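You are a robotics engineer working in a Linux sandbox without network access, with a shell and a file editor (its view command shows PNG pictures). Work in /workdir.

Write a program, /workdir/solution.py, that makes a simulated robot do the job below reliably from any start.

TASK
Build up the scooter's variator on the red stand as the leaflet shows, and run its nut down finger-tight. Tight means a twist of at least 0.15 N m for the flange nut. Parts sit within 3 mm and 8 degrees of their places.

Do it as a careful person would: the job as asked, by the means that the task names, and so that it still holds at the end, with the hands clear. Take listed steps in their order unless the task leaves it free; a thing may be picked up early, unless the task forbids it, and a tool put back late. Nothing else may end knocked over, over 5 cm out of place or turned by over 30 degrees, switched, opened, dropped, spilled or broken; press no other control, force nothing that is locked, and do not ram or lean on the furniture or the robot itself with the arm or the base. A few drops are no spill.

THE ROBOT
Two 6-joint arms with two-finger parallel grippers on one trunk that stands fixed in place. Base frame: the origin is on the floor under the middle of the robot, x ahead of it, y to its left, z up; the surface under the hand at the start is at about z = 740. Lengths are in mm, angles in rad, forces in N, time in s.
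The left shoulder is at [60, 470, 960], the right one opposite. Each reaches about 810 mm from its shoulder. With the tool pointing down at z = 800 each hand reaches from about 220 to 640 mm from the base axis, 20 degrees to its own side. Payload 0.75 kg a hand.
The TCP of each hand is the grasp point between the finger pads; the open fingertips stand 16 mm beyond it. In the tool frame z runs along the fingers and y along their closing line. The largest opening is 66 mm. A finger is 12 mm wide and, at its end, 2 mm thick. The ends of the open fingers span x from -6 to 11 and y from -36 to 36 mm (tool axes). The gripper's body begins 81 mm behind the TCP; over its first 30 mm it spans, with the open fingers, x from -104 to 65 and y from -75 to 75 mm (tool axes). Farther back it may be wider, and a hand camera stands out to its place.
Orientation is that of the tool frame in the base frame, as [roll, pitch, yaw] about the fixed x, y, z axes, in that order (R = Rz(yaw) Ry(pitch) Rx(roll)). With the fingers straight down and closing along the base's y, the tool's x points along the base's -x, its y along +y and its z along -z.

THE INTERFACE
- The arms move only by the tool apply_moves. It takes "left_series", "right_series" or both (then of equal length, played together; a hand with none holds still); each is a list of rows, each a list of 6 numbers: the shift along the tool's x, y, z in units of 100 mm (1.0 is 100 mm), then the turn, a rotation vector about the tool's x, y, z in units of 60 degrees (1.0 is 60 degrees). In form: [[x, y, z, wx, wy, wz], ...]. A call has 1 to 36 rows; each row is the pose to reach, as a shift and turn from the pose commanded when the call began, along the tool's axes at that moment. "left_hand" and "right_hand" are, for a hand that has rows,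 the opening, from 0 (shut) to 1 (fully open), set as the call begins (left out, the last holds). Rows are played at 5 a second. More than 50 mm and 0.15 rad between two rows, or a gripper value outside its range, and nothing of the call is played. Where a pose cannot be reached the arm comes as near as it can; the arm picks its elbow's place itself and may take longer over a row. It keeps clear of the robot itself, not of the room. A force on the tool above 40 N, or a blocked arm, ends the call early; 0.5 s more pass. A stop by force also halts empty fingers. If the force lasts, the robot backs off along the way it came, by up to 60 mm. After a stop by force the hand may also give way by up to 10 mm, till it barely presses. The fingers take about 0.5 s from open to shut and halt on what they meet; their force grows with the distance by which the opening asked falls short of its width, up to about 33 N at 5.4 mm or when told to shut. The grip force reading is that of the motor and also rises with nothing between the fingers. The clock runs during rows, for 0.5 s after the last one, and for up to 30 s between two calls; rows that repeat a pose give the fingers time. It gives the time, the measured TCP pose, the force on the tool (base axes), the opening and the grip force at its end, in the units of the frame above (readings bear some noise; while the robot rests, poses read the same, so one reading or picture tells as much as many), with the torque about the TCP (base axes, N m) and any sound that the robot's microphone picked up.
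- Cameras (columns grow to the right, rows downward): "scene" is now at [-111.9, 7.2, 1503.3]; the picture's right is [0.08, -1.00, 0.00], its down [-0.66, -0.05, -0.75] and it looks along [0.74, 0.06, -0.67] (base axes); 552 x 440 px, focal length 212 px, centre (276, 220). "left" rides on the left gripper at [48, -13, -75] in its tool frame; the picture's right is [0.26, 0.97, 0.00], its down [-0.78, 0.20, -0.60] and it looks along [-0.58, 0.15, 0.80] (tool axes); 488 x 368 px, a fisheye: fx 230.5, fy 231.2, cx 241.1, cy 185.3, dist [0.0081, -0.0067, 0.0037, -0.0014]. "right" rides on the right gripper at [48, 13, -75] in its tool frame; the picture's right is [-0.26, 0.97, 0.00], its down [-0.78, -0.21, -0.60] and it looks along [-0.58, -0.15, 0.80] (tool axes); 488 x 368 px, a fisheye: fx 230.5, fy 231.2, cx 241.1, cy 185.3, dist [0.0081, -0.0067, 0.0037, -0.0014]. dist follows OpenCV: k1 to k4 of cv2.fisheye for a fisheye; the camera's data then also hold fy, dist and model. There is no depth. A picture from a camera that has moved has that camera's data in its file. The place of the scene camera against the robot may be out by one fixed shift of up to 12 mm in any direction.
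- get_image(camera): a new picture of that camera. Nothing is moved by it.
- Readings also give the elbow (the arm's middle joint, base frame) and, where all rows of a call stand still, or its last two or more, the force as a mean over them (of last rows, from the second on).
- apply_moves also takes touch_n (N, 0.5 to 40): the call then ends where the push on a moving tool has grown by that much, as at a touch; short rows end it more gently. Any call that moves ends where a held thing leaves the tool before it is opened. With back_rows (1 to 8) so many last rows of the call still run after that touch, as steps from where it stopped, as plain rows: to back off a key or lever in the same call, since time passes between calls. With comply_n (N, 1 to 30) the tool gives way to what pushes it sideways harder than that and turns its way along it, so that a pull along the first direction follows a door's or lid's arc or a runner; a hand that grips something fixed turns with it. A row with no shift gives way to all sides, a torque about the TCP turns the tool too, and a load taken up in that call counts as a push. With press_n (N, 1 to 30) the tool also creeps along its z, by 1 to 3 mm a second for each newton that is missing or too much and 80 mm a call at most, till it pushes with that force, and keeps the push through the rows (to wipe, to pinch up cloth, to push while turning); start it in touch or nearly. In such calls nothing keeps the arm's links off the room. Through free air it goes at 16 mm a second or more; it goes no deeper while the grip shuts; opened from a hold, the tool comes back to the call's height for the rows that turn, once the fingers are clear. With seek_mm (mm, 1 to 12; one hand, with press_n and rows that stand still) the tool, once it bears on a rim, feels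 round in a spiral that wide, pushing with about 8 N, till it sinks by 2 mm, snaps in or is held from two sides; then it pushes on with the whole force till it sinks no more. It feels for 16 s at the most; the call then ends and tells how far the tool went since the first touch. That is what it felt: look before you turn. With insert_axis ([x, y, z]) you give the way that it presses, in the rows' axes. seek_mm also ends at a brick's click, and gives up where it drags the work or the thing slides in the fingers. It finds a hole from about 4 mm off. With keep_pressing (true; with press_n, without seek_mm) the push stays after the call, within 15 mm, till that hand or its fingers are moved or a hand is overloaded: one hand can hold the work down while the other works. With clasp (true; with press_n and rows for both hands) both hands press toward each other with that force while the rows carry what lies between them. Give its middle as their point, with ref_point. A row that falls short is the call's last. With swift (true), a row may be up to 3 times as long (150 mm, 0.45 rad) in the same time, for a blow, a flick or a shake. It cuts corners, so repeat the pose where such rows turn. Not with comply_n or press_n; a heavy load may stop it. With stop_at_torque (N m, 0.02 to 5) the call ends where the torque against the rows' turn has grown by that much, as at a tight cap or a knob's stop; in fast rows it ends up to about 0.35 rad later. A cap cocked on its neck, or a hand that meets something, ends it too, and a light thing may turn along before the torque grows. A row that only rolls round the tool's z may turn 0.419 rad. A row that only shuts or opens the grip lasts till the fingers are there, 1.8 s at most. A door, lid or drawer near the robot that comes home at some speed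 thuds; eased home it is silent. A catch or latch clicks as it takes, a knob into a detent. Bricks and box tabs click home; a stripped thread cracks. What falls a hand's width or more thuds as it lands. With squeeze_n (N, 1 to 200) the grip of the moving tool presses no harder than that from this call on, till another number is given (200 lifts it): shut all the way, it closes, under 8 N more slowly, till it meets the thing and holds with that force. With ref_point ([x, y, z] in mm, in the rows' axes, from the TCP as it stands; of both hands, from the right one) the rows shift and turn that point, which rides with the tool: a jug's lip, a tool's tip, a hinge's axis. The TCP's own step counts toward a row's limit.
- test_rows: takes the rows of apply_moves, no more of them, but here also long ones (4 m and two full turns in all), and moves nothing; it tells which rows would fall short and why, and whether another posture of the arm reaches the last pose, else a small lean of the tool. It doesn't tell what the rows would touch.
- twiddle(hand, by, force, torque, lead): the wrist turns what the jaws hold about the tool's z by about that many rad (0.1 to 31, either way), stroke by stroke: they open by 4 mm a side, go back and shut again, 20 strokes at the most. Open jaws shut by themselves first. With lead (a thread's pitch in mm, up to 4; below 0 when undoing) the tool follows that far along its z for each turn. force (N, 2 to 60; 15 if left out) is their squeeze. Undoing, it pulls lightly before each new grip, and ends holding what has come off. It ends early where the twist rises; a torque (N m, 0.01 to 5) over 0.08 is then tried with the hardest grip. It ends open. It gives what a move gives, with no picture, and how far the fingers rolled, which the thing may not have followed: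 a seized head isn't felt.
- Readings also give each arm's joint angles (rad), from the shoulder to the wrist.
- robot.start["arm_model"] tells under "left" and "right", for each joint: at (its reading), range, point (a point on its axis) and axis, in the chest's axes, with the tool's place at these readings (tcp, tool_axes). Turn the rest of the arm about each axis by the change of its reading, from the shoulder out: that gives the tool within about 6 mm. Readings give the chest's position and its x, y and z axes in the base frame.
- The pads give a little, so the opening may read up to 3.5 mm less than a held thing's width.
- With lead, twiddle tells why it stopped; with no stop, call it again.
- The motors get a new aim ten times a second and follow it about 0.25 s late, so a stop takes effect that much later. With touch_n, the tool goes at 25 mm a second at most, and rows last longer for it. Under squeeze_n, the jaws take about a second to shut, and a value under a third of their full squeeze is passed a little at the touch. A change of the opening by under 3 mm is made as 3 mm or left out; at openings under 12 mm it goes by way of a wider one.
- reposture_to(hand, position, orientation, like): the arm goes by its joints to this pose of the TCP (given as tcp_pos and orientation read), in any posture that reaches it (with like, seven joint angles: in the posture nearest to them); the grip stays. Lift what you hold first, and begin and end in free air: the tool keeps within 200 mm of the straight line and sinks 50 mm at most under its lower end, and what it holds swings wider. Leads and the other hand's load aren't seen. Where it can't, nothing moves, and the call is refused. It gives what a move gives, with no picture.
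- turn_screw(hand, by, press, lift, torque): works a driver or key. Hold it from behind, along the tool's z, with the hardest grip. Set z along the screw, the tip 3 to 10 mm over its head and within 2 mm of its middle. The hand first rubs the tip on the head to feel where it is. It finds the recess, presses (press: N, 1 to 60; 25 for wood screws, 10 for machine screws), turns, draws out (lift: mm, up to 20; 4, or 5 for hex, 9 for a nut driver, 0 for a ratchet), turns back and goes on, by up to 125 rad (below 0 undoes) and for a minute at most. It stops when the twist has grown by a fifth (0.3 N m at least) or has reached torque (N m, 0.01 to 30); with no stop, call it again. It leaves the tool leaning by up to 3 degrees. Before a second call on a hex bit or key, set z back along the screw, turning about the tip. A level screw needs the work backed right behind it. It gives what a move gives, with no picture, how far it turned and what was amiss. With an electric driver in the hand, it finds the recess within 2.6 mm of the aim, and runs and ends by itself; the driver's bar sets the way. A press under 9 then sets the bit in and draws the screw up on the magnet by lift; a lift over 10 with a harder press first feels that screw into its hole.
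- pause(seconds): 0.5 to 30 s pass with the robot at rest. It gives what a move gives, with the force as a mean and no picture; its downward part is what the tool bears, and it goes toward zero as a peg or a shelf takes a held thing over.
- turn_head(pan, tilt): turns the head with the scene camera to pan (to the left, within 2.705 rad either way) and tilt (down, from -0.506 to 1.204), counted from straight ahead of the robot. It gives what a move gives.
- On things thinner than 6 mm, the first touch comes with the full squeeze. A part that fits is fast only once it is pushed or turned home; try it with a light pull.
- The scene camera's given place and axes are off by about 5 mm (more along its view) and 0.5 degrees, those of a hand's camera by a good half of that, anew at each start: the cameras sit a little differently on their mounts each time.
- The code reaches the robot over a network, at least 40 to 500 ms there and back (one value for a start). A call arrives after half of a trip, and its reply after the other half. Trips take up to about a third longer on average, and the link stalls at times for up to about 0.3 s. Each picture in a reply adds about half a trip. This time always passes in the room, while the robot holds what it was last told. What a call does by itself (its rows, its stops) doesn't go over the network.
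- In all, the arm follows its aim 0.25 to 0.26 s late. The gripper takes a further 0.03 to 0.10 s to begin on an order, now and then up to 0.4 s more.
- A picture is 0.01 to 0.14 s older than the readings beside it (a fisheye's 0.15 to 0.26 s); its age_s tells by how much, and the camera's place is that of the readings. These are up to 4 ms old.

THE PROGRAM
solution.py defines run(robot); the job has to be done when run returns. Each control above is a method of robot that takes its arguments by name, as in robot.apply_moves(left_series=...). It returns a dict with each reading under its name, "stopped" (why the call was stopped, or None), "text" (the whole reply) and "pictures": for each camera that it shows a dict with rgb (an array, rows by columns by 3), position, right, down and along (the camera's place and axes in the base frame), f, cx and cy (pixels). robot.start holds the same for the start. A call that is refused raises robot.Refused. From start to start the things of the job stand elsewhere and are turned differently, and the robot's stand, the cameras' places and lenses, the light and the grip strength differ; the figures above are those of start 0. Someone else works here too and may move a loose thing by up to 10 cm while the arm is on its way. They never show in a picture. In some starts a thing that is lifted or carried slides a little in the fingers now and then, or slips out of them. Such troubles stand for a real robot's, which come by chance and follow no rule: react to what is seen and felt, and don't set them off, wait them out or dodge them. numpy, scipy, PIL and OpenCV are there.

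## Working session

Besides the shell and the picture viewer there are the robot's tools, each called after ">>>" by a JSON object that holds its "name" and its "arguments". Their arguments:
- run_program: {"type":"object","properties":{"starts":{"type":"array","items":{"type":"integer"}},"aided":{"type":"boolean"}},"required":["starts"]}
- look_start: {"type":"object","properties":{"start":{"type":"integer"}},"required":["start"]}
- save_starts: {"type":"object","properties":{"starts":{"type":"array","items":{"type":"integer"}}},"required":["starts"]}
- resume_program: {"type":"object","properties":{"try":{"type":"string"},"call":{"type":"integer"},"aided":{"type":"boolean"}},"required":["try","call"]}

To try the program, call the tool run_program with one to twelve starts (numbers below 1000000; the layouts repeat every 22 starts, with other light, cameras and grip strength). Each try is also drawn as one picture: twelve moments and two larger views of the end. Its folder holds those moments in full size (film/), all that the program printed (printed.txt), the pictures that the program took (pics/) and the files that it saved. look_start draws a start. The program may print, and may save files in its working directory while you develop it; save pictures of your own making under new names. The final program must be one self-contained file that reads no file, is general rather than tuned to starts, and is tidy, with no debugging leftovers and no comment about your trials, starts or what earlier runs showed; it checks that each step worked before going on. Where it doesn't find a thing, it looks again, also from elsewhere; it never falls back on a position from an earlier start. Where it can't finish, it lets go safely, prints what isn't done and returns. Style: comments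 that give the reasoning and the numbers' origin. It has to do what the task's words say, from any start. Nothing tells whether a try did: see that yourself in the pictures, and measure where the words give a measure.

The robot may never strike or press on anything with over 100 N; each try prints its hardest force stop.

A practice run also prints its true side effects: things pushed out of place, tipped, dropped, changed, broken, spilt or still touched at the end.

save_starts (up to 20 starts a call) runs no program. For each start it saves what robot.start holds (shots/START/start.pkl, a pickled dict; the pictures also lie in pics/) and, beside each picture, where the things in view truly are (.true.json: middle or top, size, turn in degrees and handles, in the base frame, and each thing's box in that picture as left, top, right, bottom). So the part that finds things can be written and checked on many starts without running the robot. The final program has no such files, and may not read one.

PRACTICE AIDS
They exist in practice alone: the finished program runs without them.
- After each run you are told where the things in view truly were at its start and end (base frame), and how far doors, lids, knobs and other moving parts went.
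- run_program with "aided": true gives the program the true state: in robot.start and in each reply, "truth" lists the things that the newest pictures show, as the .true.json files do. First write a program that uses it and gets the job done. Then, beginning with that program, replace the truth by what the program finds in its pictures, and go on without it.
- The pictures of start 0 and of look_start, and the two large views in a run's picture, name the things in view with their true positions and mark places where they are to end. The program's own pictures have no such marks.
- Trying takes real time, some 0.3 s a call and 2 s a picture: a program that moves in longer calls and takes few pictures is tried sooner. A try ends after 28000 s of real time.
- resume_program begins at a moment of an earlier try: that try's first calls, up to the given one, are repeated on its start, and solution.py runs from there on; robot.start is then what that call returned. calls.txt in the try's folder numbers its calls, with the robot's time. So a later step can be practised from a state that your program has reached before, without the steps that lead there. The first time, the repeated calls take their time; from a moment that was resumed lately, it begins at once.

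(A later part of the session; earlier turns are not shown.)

```bash
cd /workdir && head -24 runs/016_start22/printed.txt | cut -c1-260
```

```text
calibrated [-0.4  0.1  0.1  2.1  0.4  2.1 -0.2 -0.  -0.3  1.3 -0.8  1.5] rms 1.21 32
[]
[]
[('yellow', [414.0, -278.0, 748.0])]
  examine 24 [('nut', '0.71', '[414.7 -281.4 747.8 | z -0.03 0.01 1.00 yaw 49.7]'), ('roller', '0.41', '[411.0 -282.3 749.9 | z -0.96 -0.29 -0.00 yaw -130.8]'), ('roller', '0.36', '[412.4 -280.0 747.3 | z 0.01 -0.01 1.00 yaw 0.6]')]
plan nut cost 2 ('right', 19, 'lean 2', 31, True)
  pre-grasp 25 0.66 (1.1 0.7 0.0 | -0.4 0.1 0.6)
  at grasp (-0.7 -0.3 -0.0 | 0.1 0.1 0.2)
  hold 26 w 17.9 0.37 0.66 111 (0.0 0.1 0.4 | -0.1 -1.1 -1.8)
  hold 27 w 17.9 0.58 0.64 113 (0.2 0.0 -0.6 | -0.7 1.4 0.4)
  stand in 27 right 0.88 235 (0.1 -3.4 -0.1 | -0.3 -0.2 -0.0)
nut in tool [0.9 0.1 13.1 | z -0.01 -0.01 -1.00 yaw 118.6]
over (-0.1 -1.0 19.0 | -0.3 0.2 -0.0)
CHECKPOINT over call 390
down (0.9 -0.2 17.7 | 0.2 -0.3 -0.1) right joints allow a turn about the tool's z of: [4.712, -1.222] F [4.0, 5.4, 14.8] M [-0.23, 0.25, -0.03]
   press 5 (-0.1 0.2 0.1 | -0.0 0.0 0.0) [0.5, -1.1, 8.6] {} 
pressed (0.8 -0.0 17.8 | 0.2 -0.3 -0.1)
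  hold 28 w 17.9 0.45 0.62 115 (-0.4 -0.1 -0.2 | 0.7 -3.0 0.6)
  stand in 28 right 0.88 239 (0.4 -3.3 -0.0 | -0.3 -0.2 -0.0)
seen (0.7 -0.3 17.9 | 2.0 2.2 -0.6) [ 1.   0.8  1.1 -0.   1.2 -1.7]
turn (1.3 2.1 13.7 | 4.7 1.4 -85.8) q5 -0.26 right joints allow a turn about the tool's z of: [3.316, -2.793] F [1.1, 1.5, 4.8] M [0.06, 0.0, 0.05]
turn (1.6 2.6 8.6 | 5.8 0.4 -171.9) q5 1.24 right joints allow a turn about the tool's z of: [1.745, -4.189] F [-1.2, -1.5, 7.3] M [-0.38, 0.07, 0.04]
turn (2.2 2.8 7.6 | -1.5 1.1 101.8) q5 2.75 right joints allow a turn about the tool's z of: [0.349, -5.76] F [4.3, 5.5, 11.9] M [-0.18, 0.27, 0.04]
  hold 29 w 17.9 0.38 0.62 110 (-0.7 -0.1 -0.6 | 0.7 -0.4 -0.0)
```

```bash
cd /workdir && ls && wc -l src/*.py && cat build.py && cat devhook.py && cat src/a_base.py
```

```text
build.py
crop.py
dev.py
devhook.py
exp
lib0.py
mont.py
pics
replay.py
runs
shots
solution.py
src
start0
t1.py
t10.py
t11.py
t12.py
t13.py
t14.py
t15.py
t16.py
t17.py
t18.py
t19.py
t2.py
t20.py
t21.py
t22.py
t23.py
t24.py
t25.py
t26.py
t3.py
t4.py
t5.py
t6.py
t7.py
t7x.py
t8.py
t9.py
tab.py
vis0.py
   84 src/a_base.py
  101 src/b_shape.py
  141 src/c_models.py
  195 src/d_view.py
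  269 src/e_arm.py
   48 src/f_colour.py
  133 src/g_bench.py
  252 src/h_find.py
  211 src/i_grasp.py
  326 src/j_job.py
  235 src/k_steps.py
 1995 total
import sys,glob,re
args=sys.argv[1:]; final='--final' in args
text=''.join(open(f).read() for f in sorted(glob.glob('/workdir/src/*.py')))
if final:
    text=''.join(l for l in text.splitlines(True) if not l.rstrip().endswith('#D'))
else:
    text+='\n\n'+open('/workdir/devhook.py').read()
    for f in args: text+='\n\n'+open(f).read()
open('/workdir/solution.py','w').write(text)
compile(text,'solution.py','exec')
import pickle as _pk, os as _os
np.set_printoptions(suppress=True, linewidth=200, precision=1)
_VIEWS=[]
def dev_view(v):
    v.index=len(_VIEWS); _VIEWS.append(v)
def dev_dump(job=None,name='views.pkl'):
    out=[]
    for v in _VIEWS:
        held=None
        if v.held: held=([k for k,s in SHAPES.items() if s is v.held[0]][0],v.held[1])
        out.append(dict(pic=v.picture,hand=v.arm.hand,read=v.read,width=v.width,held=held,T=v.T,tool=v.tool,marks=getattr(v,'marks',[]),offset=v.arm.offset,mount=v.arm.mount,told=v.arm.told_mount))
    _pk.dump(out,open(name,'wb'))
def dev_mark(v,kind,T,label=''):
    if not hasattr(v,'marks'): v.marks=[]
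    v.marks.append((kind,inv(v.T)@T,label))
def P6(T):
    return '[%.1f %.1f %.1f | z %.2f %.2f %.2f yaw %.1f]'%(*T[:3,3],*T[:3,2],heading(T[:,0])/DEG)
def D6(d):
    return '(%.1f %.1f %.1f | %.1f %.1f %.1f)'%(*d[:3],*(d[3:]/DEG))
class Counter:
    def __init__(s,r,n=0): s.__dict__.update(r=r,n=n)
    def __getattr__(s,k):
        a=getattr(s.r,k)
        if k in('start','Refused') or not callable(a): return a
        def f(*x,**y):
            s.__dict__['n']+=1
            return a(*x,**y)
        return f
def _shape_state(s): return s.__dict__
def dev_save(w,name,**extra):
    st=dict(n=w.robot.n,stay=w.stay,extra=extra,
      arms=[{k:v for k,v in a.__dict__.items() if k not in('robot','reply','held')} for a in w.arms],
      bench={k:v for k,v in w.bench.__dict__.items() if k not in('parts','fixtures')},
      parts=[dict(p.__dict__) for p in w.bench.parts],fixtures=[(s.__dict__,T) for s,T in w.bench.fixtures],
      sightings=[dict(s.__dict__,arm=s.arm.hand) for s in w.sightings])
    _pk.dump(st,open(name+'.ck','wb')); print('CHECKPOINT',name,'call',w.robot.n)
def _make(cls,d):
    o=cls.__new__(cls); o.__dict__.update(d); return o
def dev_load(cls,robot,path):
    st=_pk.load(open(path,'rb')); w=cls.__new__(cls); w.robot=robot=Counter(robot,st['n']); w.stay=st['stay']
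    w.arms=[_make(Arm,dict(d,robot=robot,held=None)) for d in st['arms']]
    for a in w.arms:
        if a.hand+'_tcp_pos' in robot.start: a.note(robot.start)
    w.bench=_make(Bench,st['bench']); w.bench.parts=[_make(Part,d) for d in st['parts']]; w.bench.fixtures=[(_make(Shape,d),T) for d,T in st['fixtures']]
    w.sightings=[_make(Sighting,dict(d,arm=w.arms[HANDS.index(d['arm'])])) for d in st['sightings']]
    w.planner=Planner(w.bench,w.arms); w.extra=st['extra']
    return w
import copy
import functools
import itertools

import cv2
import numpy as np
from scipy import ndimage
from scipy.optimize import least_squares
from scipy.spatial import ConvexHull
from scipy.spatial.transform import Rotation

PI = np.pi
DEG = PI / 180
UP = np.array([0.0, 0.0, 1.0])
HANDS = ("left", "right")
TABLE = 740.0  # height of the bench, from the task


# ---------------------------------------------------------------- poses (4 x 4, mm)

def unit(v):
    v = np.asarray(v, float)
    return v / (np.linalg.norm(v, axis=-1, keepdims=True) + 1e-12)


def wrap(angle, period=2 * PI):
    return (angle + period / 2) % period - period / 2


def pose(p=(0, 0, 0), R=None):
    T = np.eye(4)
    T[:3, 3] = p
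    if R is not None:
        T[:3, :3] = R
    return T


def shift(x=0.0, y=0.0, z=0.0):
    return pose((x, y, z))


def turn(vector):
    return pose(R=Rotation.from_rotvec(np.array(vector, float)).as_matrix())


def rx(a):
    c, s = np.cos(a), np.sin(a)
    return np.array([[1, 0, 0, 0], [0, c, -s, 0], [0, s, c, 0], [0, 0, 0, 1.0]])


def ry(a):
    c, s = np.cos(a), np.sin(a)
    return np.array([[c, 0, s, 0], [0, 1, 0, 0], [-s, 0, c, 0], [0, 0, 0, 1.0]])


def rz(a):
    c, s = np.cos(a), np.sin(a)
    return np.array([[c, -s, 0, 0], [s, c, 0, 0], [0, 0, 1, 0], [0, 0, 0, 1.0]])


def inv(T):
    return pose(-T[:3, :3].T @ T[:3, 3], T[:3, :3].T)


def carry(T, points):
    return np.asarray(points, float) @ T[:3, :3].T + T[:3, 3]


def nudge(T, d):
    """T shifted by d[:3] and turned about its own origin by d[3:], both in the outer frame."""
    return pose(T[:3, 3] + d[:3], turn(d[3:])[:3, :3] @ T[:3, :3])


def gap(A, B):
    """The d for which nudge(B, d) is A."""
    return np.r_[A[:3, 3] - B[:3, 3], Rotation.from_matrix(A[:3, :3] @ B[:3, :3].T).as_rotvec()]


def heading(v):
    return np.arctan2(v[1], v[0])


def norm(v):
    return float(np.linalg.norm(v))
```

```bash
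cd /workdir && cat src/c_models.py src/e_arm.py
```

```text
# All sizes below were measured from the hand cameras' pictures of the things themselves.

STUD_TOP = 83.0
CHANNELS = [rz((30 + 60 * k) * DEG) for k in range(6)]
RIBS = [rz(120 * k * DEG) for k in range(3)]


def add_pulley(s):
    """The parts of the stand that are round: rim, floor, hub and stud."""
    s.tube(58.5, 61.6, 24.2, 56.2, outline=(28, 54))
    s.tube(12.5, 61.6, 24.2, 31)
    s.tube(12.5, 17, 20, 40)
    s.tube(0, 6, 12, STUD_TOP, outline=(42, 80))
    for r, z in (61.6, 56.2), (58.5, 56.2), (61.6, 24.2), (12.5, 40), (17, 40), (5.5, STUD_TOP):
        s.circle(r, z)
    return s


def add_marks(s):
    """The three ribs and the square foot: all else looks the same every 60 degrees."""
    for T in RIBS:
        s.box((48.6, 59), (-2.1, 2.1), (25, 57), T)
        for y in -2.1, 2.1:
            s.line((48.6, y, 32), (48.6, y, 57), (57, y, 57), T=T)
    s.box((-65, 65), (-65, 65), (2.6, 11.3))
    for k in range(4):
        s.line((65, -65, 11.3), (65, 65, 11.3), (65, 65, 2.6), (65, -65, 2.6), T=rz(k * PI / 2))
    return s


def stand_shape():
    """Origin on the bench under the stud, x through a rib and square to the red foot."""
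    s = add_marks(add_pulley(Shape(3.0)))
    for T in CHANNELS:
        s.block([(x, y, z) for y in (-8.4, 8.4)
                 for x, z in ((39.6, 31), (57.1, 49.4), (57.1, 47.4))], T)
        s.box((19, 22.1), (-9, 9), (25, 38.1), T)
        for x, z in (19, 38.1), (22.1, 38.1), (39.6, 31), (57.1, 49.4):
            s.line((x, -8.2, z), (x, 8.2, z), T=T)
        for d in -1, 1:
            s.box((22, 57), (d * 9.65, d * 11.3), (25, 38.1), T)
            s.line((48.3, d * 8.4, 40.2), (57.1, d * 8.4, 49.4), T=T)
            for y in 9.65, 11.3:
                s.line((24, d * y, 38.1), (52, d * y, 38.1), T=T)
    return s


def boss_shape():
    s = Shape(2.0)
    s.tube(6.2, 11, -19.4, 19.4, outline=(-17, 17))
    for z in -19.3, 19.3:
        s.circle(11, z)
        s.circle(6.2, z)
    return s


def roller_shape():
    s = Shape(1.5)
    s.tube(0, 10, -6.5, 6.5, outline=(-5.5, 5.5))
    s.tube(0, 9, -7.5, 7.5)
    for d in -1, 1:
        s.circle(8.9, d * 7.45)
        s.circle(3.2, d * 7.5)
        s.circle(10, d * 6.5, far_only=True)
    return s


def plate_shape():
    """Hub up, x through a notch; the six pads on it only serve as edges to see it by."""
    s = Shape(2.5)
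    s.tube(7.2, 15, -6.5, 6.5, outline=(-1, 5))
    s.tube(7.2, 43.1, -6.5, -3.5)
    for r in 7.3, 15:
        s.circle(r, 6.5)
    a = np.linspace(7.8 * DEG, 112.2 * DEG, 41)
    arc = np.c_[56 * np.cos(a), 56 * np.sin(a), np.full(len(a), -3.5)]
    for T in RIBS:
        s.line(*arc, T=T)
        s.line((55.5, -7.6, -3.5), (43.1, -7.6, -3.5), (43.1, 7.6, -3.5), (55.5, 7.6, -3.5), T=T)
        sector = np.r_[arc[::5], [(20, 7.6, -3.5), (-3.4, 21.1, -3.5)]]
        s.block(np.r_[sector, sector - 3 * UP], T)
    for T in CHANNELS:
        s.line(*[(x, y, -2.9) for x, y in ((21.4, 7.1), (52, 7.1), (52, -7.1), (21.4, -7.1),
                                           (21.4, 7.1))], T=T)
    return s


def slide_shape():
    """Cap up, the groove open towards +x."""
    s = Shape(1.5)
    s.box((-6, -2.2), (-2.8, 2.8), (-9.3, 9.5))
    for d in -1, 1:
        s.box((-6, 6), (d * 2.8, d * 10), (-1.8, 9.5))
        s.box((-6, 6), (d * 2.8, d * 7.15), (-9.3, -1.8))
        profile = [(2.8, 9.5), (10, 9.5), (10, -1.8), (7.15, -1.8), (7.15, -9.3), (2.8, -9.3)]
        for x in -6, 6:
            s.line(*[(x, d * y, z) for y, z in profile])
        for y, z in (10, 9.5), (10, -1.8), (7.15, -9.3):
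            s.line((-6, d * y, z), (6, d * y, z))
        s.line(*[(x, d * 2.8, z) for x, z in ((-2.2, 9.5), (6, 9.5), (6, -9.3), (-2.2, -9.3))])
    for x, z in itertools.product((-6, -2.2), (-9.3, 9.5)):
        s.line((x, -2.8, z), (x, 2.8, z))
    return s


def nut_shape():
    """Flange down, x through a corner of the hexagon."""
    s = Shape(1.5)
    s.tube(6.1, 12.5, -6.5, -4)
    for r, z in (12.5, -4), (12.5, -6.5), (6.1, 6.5), (6.1, -6.5):
        s.circle(r, z)
    top, foot = ring(10.9, 6.5, 6), ring(10.9, -4, 6)
    s.block(np.r_[top, foot])
    s.line(*top, top[0])
    s.line(*foot, foot[0])
    for a, b in zip(top, foot):
        s.line(a, b)
    return s


def finger_shape(width):
    """Both fingers in the tool's frame: what they hide, and the outlines that show."""
    s = Shape(2.0)
    for d in -1, 1:
        T = shift(y=d * width / 2) @ np.diag([1, d, 1, 1.0])
        s.block([(-1.2, 0, 15.7), (8.5, 0, 15.7), (-1.2, 2.6, 15.7), (8.5, 2.8, 15.7),
                 (-25.1, 6.6, -50.8), (-25.1, 25, -50.8), (19.1, 24.3, -35.3), (20, 5, -35.3),
                 (20, 7, -60)], T)
        s.block([(x, y, z) for y in (7, 26) for x, z in
                 ((19, -38), (26, -46), (27, -62), (-26, -52), (-32, -75), (20, -75))], T)
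        s.line((-25, 6.68, -50.8), (-1.13, 0.04, 15.7), (8.44, 0.04, 15.7), T=T)
        s.line((8.44, 2.8, 15.7), (19, 24.2, -35.3), T=T)
    return s


STAND, ROUND, MARKS = stand_shape(), add_pulley(Shape(3.0)), add_marks(Shape(1.5))
MARKS.tubes = ROUND.tubes
SHAPES = {"boss": boss_shape(), "roller": roller_shape(), "plate": plate_shape(),
          "slide": slide_shape(), "nut": nut_shape()}


# ---------------------------------------------------------------- arms

SHOULDER = {"left": np.array([60, 470, 960.0]), "right": np.array([60, -470, 960.0])}
# Link lengths and the upper arm's built-in bend, worked out from robot.start["arm_model"].
UPPER, FORE, WRIST, BEND = 305.9, 300.0, 199.7, 0.1974
# Joint ranges of that model, less a margin; the elbow also stays clear of full stretch.
LOWEST = np.array([-2.9, -1.7, 0.42, -2.9, 0.12, -2.93])
HIGHEST = np.array([2.9, 1.2, 2.9, 2.9, 2.12, 2.93])
DOWN = ry(PI)  # fingers straight down, closing along the base's y


def forward(hand, q):
    upper = pose(SHOULDER[hand]) @ rz(q[0])
    elbow = carry(upper @ ry(q[1] + BEND), UPPER * UP)
    fore = pose(elbow) @ rz(q[0]) @ ry(q[1] + q[2]) @ shift(z=FORE)
    return fore @ rz(q[3]) @ ry(q[4]) @ rz(q[5]) @ shift(z=WRIST)


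def backward(hand, T):
    """The six joint angles for a tool pose, elbow up; None where it is out of reach."""
    w = T[:3, 3] - WRIST * T[:3, 2] - SHOULDER[hand]
    d = norm(w)
    if not 100 < d < UPPER + FORE:
        return None
    swing, slope = heading(w), np.arctan2(norm(w[:2]), w[2])
    lift = slope - np.arccos((UPPER ** 2 + d * d - FORE ** 2) / (2 * UPPER * d)) - BEND
    fold = slope + np.arccos((FORE ** 2 + d * d - UPPER ** 2) / (2 * FORE * d)) - lift
    M = (rz(swing) @ ry(lift + fold))[:3, :3].T @ T[:3, :3]
    return np.array([swing, lift, fold, heading(M[:, 2]), np.arccos(np.clip(M[2, 2], -1, 1)),
                     np.arctan2(M[2, 1], -M[2, 0])])


def within(q, margin=0.0):
    return q is not None and bool(np.all(q > LOWEST + margin) and np.all(q < HIGHEST - margin))


def jacobian(hand, q):
    T = forward(hand, q)
    return np.stack([gap(forward(hand, q + 1e-4 * e), T) / 1e-4 for e in np.eye(6)], 1)


def camera_pose(picture):
    u, _, v = np.linalg.svd(np.c_[picture["right"], picture["down"], picture["along"]])
    return pose(picture["position"], u @ v)


class Arm:
    """One arm, moved in true poses: the joints' offsets and their friction are allowed for."""

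    def __init__(self, robot, hand):
        self.robot, self.hand = robot, hand
        self.side = 1 if hand == "left" else -1
        self.note(robot.start)
        self.command, self.command_known = self.read, False
        # Reading minus command of a joint that last turned up (row 0) or down (row 1), in rad.
        # These are typical values; they are learnt anew from every free move.
        self.lag = np.array([[-3, -7, -8, -5, -4, -4], [3, 28, 8, 5, 5, 4]]) * 1e-3
        self.offset = np.zeros(6)  # true minus read joint angles, see calibrate()
        picture = robot.start["pictures"][hand]
        self.mount = self.told_mount = inv(forward(hand, self.read)) @ camera_pose(picture)
        self.mat = None  # the bench mat's colour as this camera shows it
        self.held = None  # (shape, its pose in the tool's frame)

    def note(self, reply):
        self.reply = reply
        R = Rotation.from_euler("xyz", reply[self.hand + "_orientation"]).as_matrix()
        self.read = backward(self.hand, pose(reply[self.hand + "_tcp_pos"], R))
        self.width = reply[self.hand + "_width"]
        if reply.get("stopped"):
            print(f"{self.hand} arm stopped: {reply['stopped']}")
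            self.command, self.command_known = self.read, False

    @property
    def q(self):
        return self.read + self.offset

    @property
    def tool(self):
        return forward(self.hand, self.q)

    def joints(self, T, margin=0.0):
        """True joint angles for a true tool pose; None where the arm cannot take it."""
        q = backward(self.hand, T)
        return q if q is not None and within(q - self.offset, margin) else None

    def anchor(self):
        """Rows count from the last command, which a stop or a press leaves unknown: set it anew."""
        if not self.command_known:
            self.command = self.read
            try:
                self.note(self.robot.reposture_to(
                    hand=self.hand, position=self.reply[self.hand + "_tcp_pos"],
                    orientation=self.reply[self.hand + "_orientation"],
                    like=self.reply[self.hand + "_joint angles"]))
            except self.robot.Refused:
                return
            self.command_known = True

    def send(self, commands, opening=None, **options):
        """Play joint commands as rows, in as many calls as they need. False after a stop."""
        if opening is not None:
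            options[self.hand + "_hand"] = float(np.clip(opening / 66, 0, 1))
        while commands:
            start = inv(forward(self.hand, self.command))
            rows = [gap(start @ forward(self.hand, q), np.eye(4)) for q in commands[:36]]
            # A rotation vector jumps at half a turn, so a call ends before that.
            n = next((i for i, row in enumerate(rows) if norm(row[3:]) > 2.8), len(rows))
            rows = np.array(rows[:n]) / [100, 100, 100, PI / 3, PI / 3, PI / 3]
            self.command, commands = commands[n - 1], commands[n:]
            self.note(self.robot.apply_moves(**{self.hand + "_series": rows.tolist()}, **options))
            if self.reply["stopped"]:
                return False
        return True

    def follow(self, path, step=36.0, hold=1, free=True, **options):
        """Run through true joint positions, leading each joint's command by its friction."""
        self.anchor()
        commands, here, way = [self.command], self.read, np.full(6, -1)
        for q in np.array(path) - self.offset:
            moving = np.abs(q - here) > 7e-4  # less is lost in the readings' rounding
            way = np.where(moving, q < here, way)
            here = np.where(moving, q, here)
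            last = commands[-1]
            aim = np.where(moving, q - self.lag[way, range(6)], last)
            # Rows may be 50 mm and 0.15 rad long.
            for n in itertools.count(1):
                stops = [last + (aim - last) * i / n for i in range(n + 1)]
                poses = [forward(self.hand, stop) for stop in stops]
                gaps = [gap(b, a) for a, b in zip(poses, poses[1:])]
                if all(norm(d[:3]) < step and norm(d[3:]) < 0.14 for d in gaps):
                    break
            commands += stops[1:]
        done = self.send(commands[1:] + commands[-1:] * hold, **options)
        if done and free:
            for j in np.flatnonzero(way >= 0):
                surprise = self.read[j] - self.command[j] - self.lag[way[j], j]
                self.lag[way[j], j] += 0.4 * np.clip(surprise, -0.015, 0.015)
        return done

    def line(self, T, start=None, spacing=8.0):
        """Joint positions along the straight line to T, cut short where the reach ends."""
        start = self.tool if start is None else start
        d = gap(T, start)
        n = int(max(norm(d[:3]) / spacing, norm(d[3:]) / 0.1)) + 1
        path = [self.joints(nudge(start, d * (i + 1) / n), -0.07) for i in range(n)]
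        return list(itertools.takewhile(lambda q: q is not None, path))

    def glide(self, T, spacing=8.0, **options):
        path = self.line(T, spacing=spacing)
        return bool(path) and self.follow(path, **options)

    def withdraw(self, T):
        """Draw back to T; a part that is left behind may stop the move, so it is taken up again."""
        return any(self.glide(T, free=False) for _ in range(3))

    def settle(self, T, mm=1.0, tries=3):
        """Aim again till the readings agree: each aim scatters by about a millimetre."""
        for _ in range(tries):
            d = gap(T, self.tool)
            if norm(d[:2]) < mm and abs(d[2]) < 1.5 * mm and norm(d[3:]) < 0.6 * mm * DEG:
                break
            if not self.glide(T):
                return False
        return True

    def grip(self, opening, **options):
        self.anchor()
        return self.send([self.command] * 2, opening=opening, **options)

    def press(self, newtons, rows, **options):
        """Bear straight down with a set force; the robot itself moves the command for that."""
        before = self.tool
        done = self.send([self.command] * rows, press_n=newtons,
                         insert_axis=(-before[2, :3]).tolist(), **options)
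        self.command_known = False
        print("   press", newtons, D6(gap(self.tool, before)), self.reply[self.hand + "_wrist_force"], options, self.reply["text"][:300] if "seek_mm" in options else "")  #D
        return done

    def look(self):
        picture = self.robot.get_image(camera=self.hand)["pictures"][self.hand]
        read = backward(self.hand, camera_pose(picture) @ inv(self.told_mount))
        return HandView(picture, self, read)

    def find_fingers(self, views):
        """The camera sits a few millimetres off its told place; the fingers show by how much."""
        fits = []
        for view in views:
            plain, shape = View(view.picture, self.told_mount), finger_shape(view.width)
            fits.append(max((fit_edges([plain], shape, shift(x, y), spread(4, 0.25),
                                       (12, 8, 6, 4, 3, 2), np.eye(4))
                             for x in (-3, 0, 3) for y in (-4, 0, 4)), key=lambda fit: fit.agree))
        good = max(fit.agree for fit in fits) - 0.08
        d = np.median([gap(fit.T, np.eye(4)) for fit in fits if fit.agree > good], 0)
        self.mount = inv(nudge(np.eye(4), d)) @ self.told_mount
        print(self.hand, "fingers", d * [1, 1, 1, 57, 57, 57], [round(f.agree, 2) for f in fits])  #D


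class HandView(View):
    """A hand camera's picture; its place follows the arm's calibration as that improves."""

    def __init__(self, picture, arm, read):
        super().__init__(picture, None)
        self.picture, self.arm, self.read = picture, arm, read
        self.width, self.held = arm.width, arm.held
        self.fingers = finger_shape(arm.width)
        self.place()
        dev_view(self)  #D

    def place(self):
        self.tool = forward(self.arm.hand, self.read + self.arm.offset)
        self.T = self.tool @ self.arm.mount
        self.screens = [(self.fingers, self.tool)]
        if self.held:
            self.screens.append((self.held[0], self.tool @ self.held[1]))
        return self


class Sighting:
    """The stand as one picture showed it, kept in the camera's frame."""

    def __init__(self, view, fit, stay):
        self.arm, self.read, self.stay = view.arm, view.read, stay
        self.seen = inv(view.T) @ fit.T
        axes = np.kron(np.eye(2), view.T[:3, :3])
        # Beyond the fit's own scatter: the joints' play, and 0.5 % of the range from blur.
        ray = self.seen[:3, 3]
        scatter = axes.T @ np.linalg.inv(fit.information + spread(50, 20)) @ axes
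        scatter += np.linalg.inv(spread(0.4, 0.15))
        scatter[:3, :3] += 0.005 ** 2 * np.outer(ray, ray)
        self.whiten = np.linalg.inv(np.linalg.cholesky(scatter))


def calibrate(arms, sightings):
    """Find the joint offsets under which all pictures show one level stand on the bench.

    Returns the stand's pose during its last stay (it gets a new pose each time it is moved).
    """
    stays = sorted({s.stay for s in sightings})
    arms = list(arms)

    def camera(s, offset):
        return forward(s.arm.hand, s.read + offset) @ s.arm.mount

    def stand(x, stay):
        px, py, yaw = x[12:].reshape(-1, 3)[stays.index(stay)]
        return shift(px, py, TABLE) @ rz(yaw)

    # The readings' 2 to 6 degrees of error lie mostly in the two rolls of the wrist.
    sigma = np.tile([0.5, 0.4, 0.4, 1.8, 0.8, 3.0], 2) * DEG

    def misfit(x):
        rows = [x[:12] / sigma]
        for s in sightings:
            eye = camera(s, x[:12].reshape(2, 6)[arms.index(s.arm)])
            rows.append(s.whiten @ gap(inv(eye) @ stand(x, s.stay), s.seen))
        return np.concatenate(rows)

    x = [arm.offset for arm in arms]
    for stay in stays:
        s = [s for s in sightings if s.stay == stay][-1]
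        T = camera(s, s.arm.offset) @ s.seen
        x.append([T[0, 3], T[1, 3], heading(T[:, 0])])
    x = least_squares(misfit, np.concatenate(x), loss="soft_l1", x_scale="jac", max_nfev=12).x
    for arm, offset in zip(arms, x[:12].reshape(2, 6)):
        arm.offset = offset
    print("calibrated", x[:12] / DEG, "rms", np.sqrt(np.mean(misfit(x) ** 2)).round(2), len(sightings))  #D
    return stand(x, stays[-1])
```

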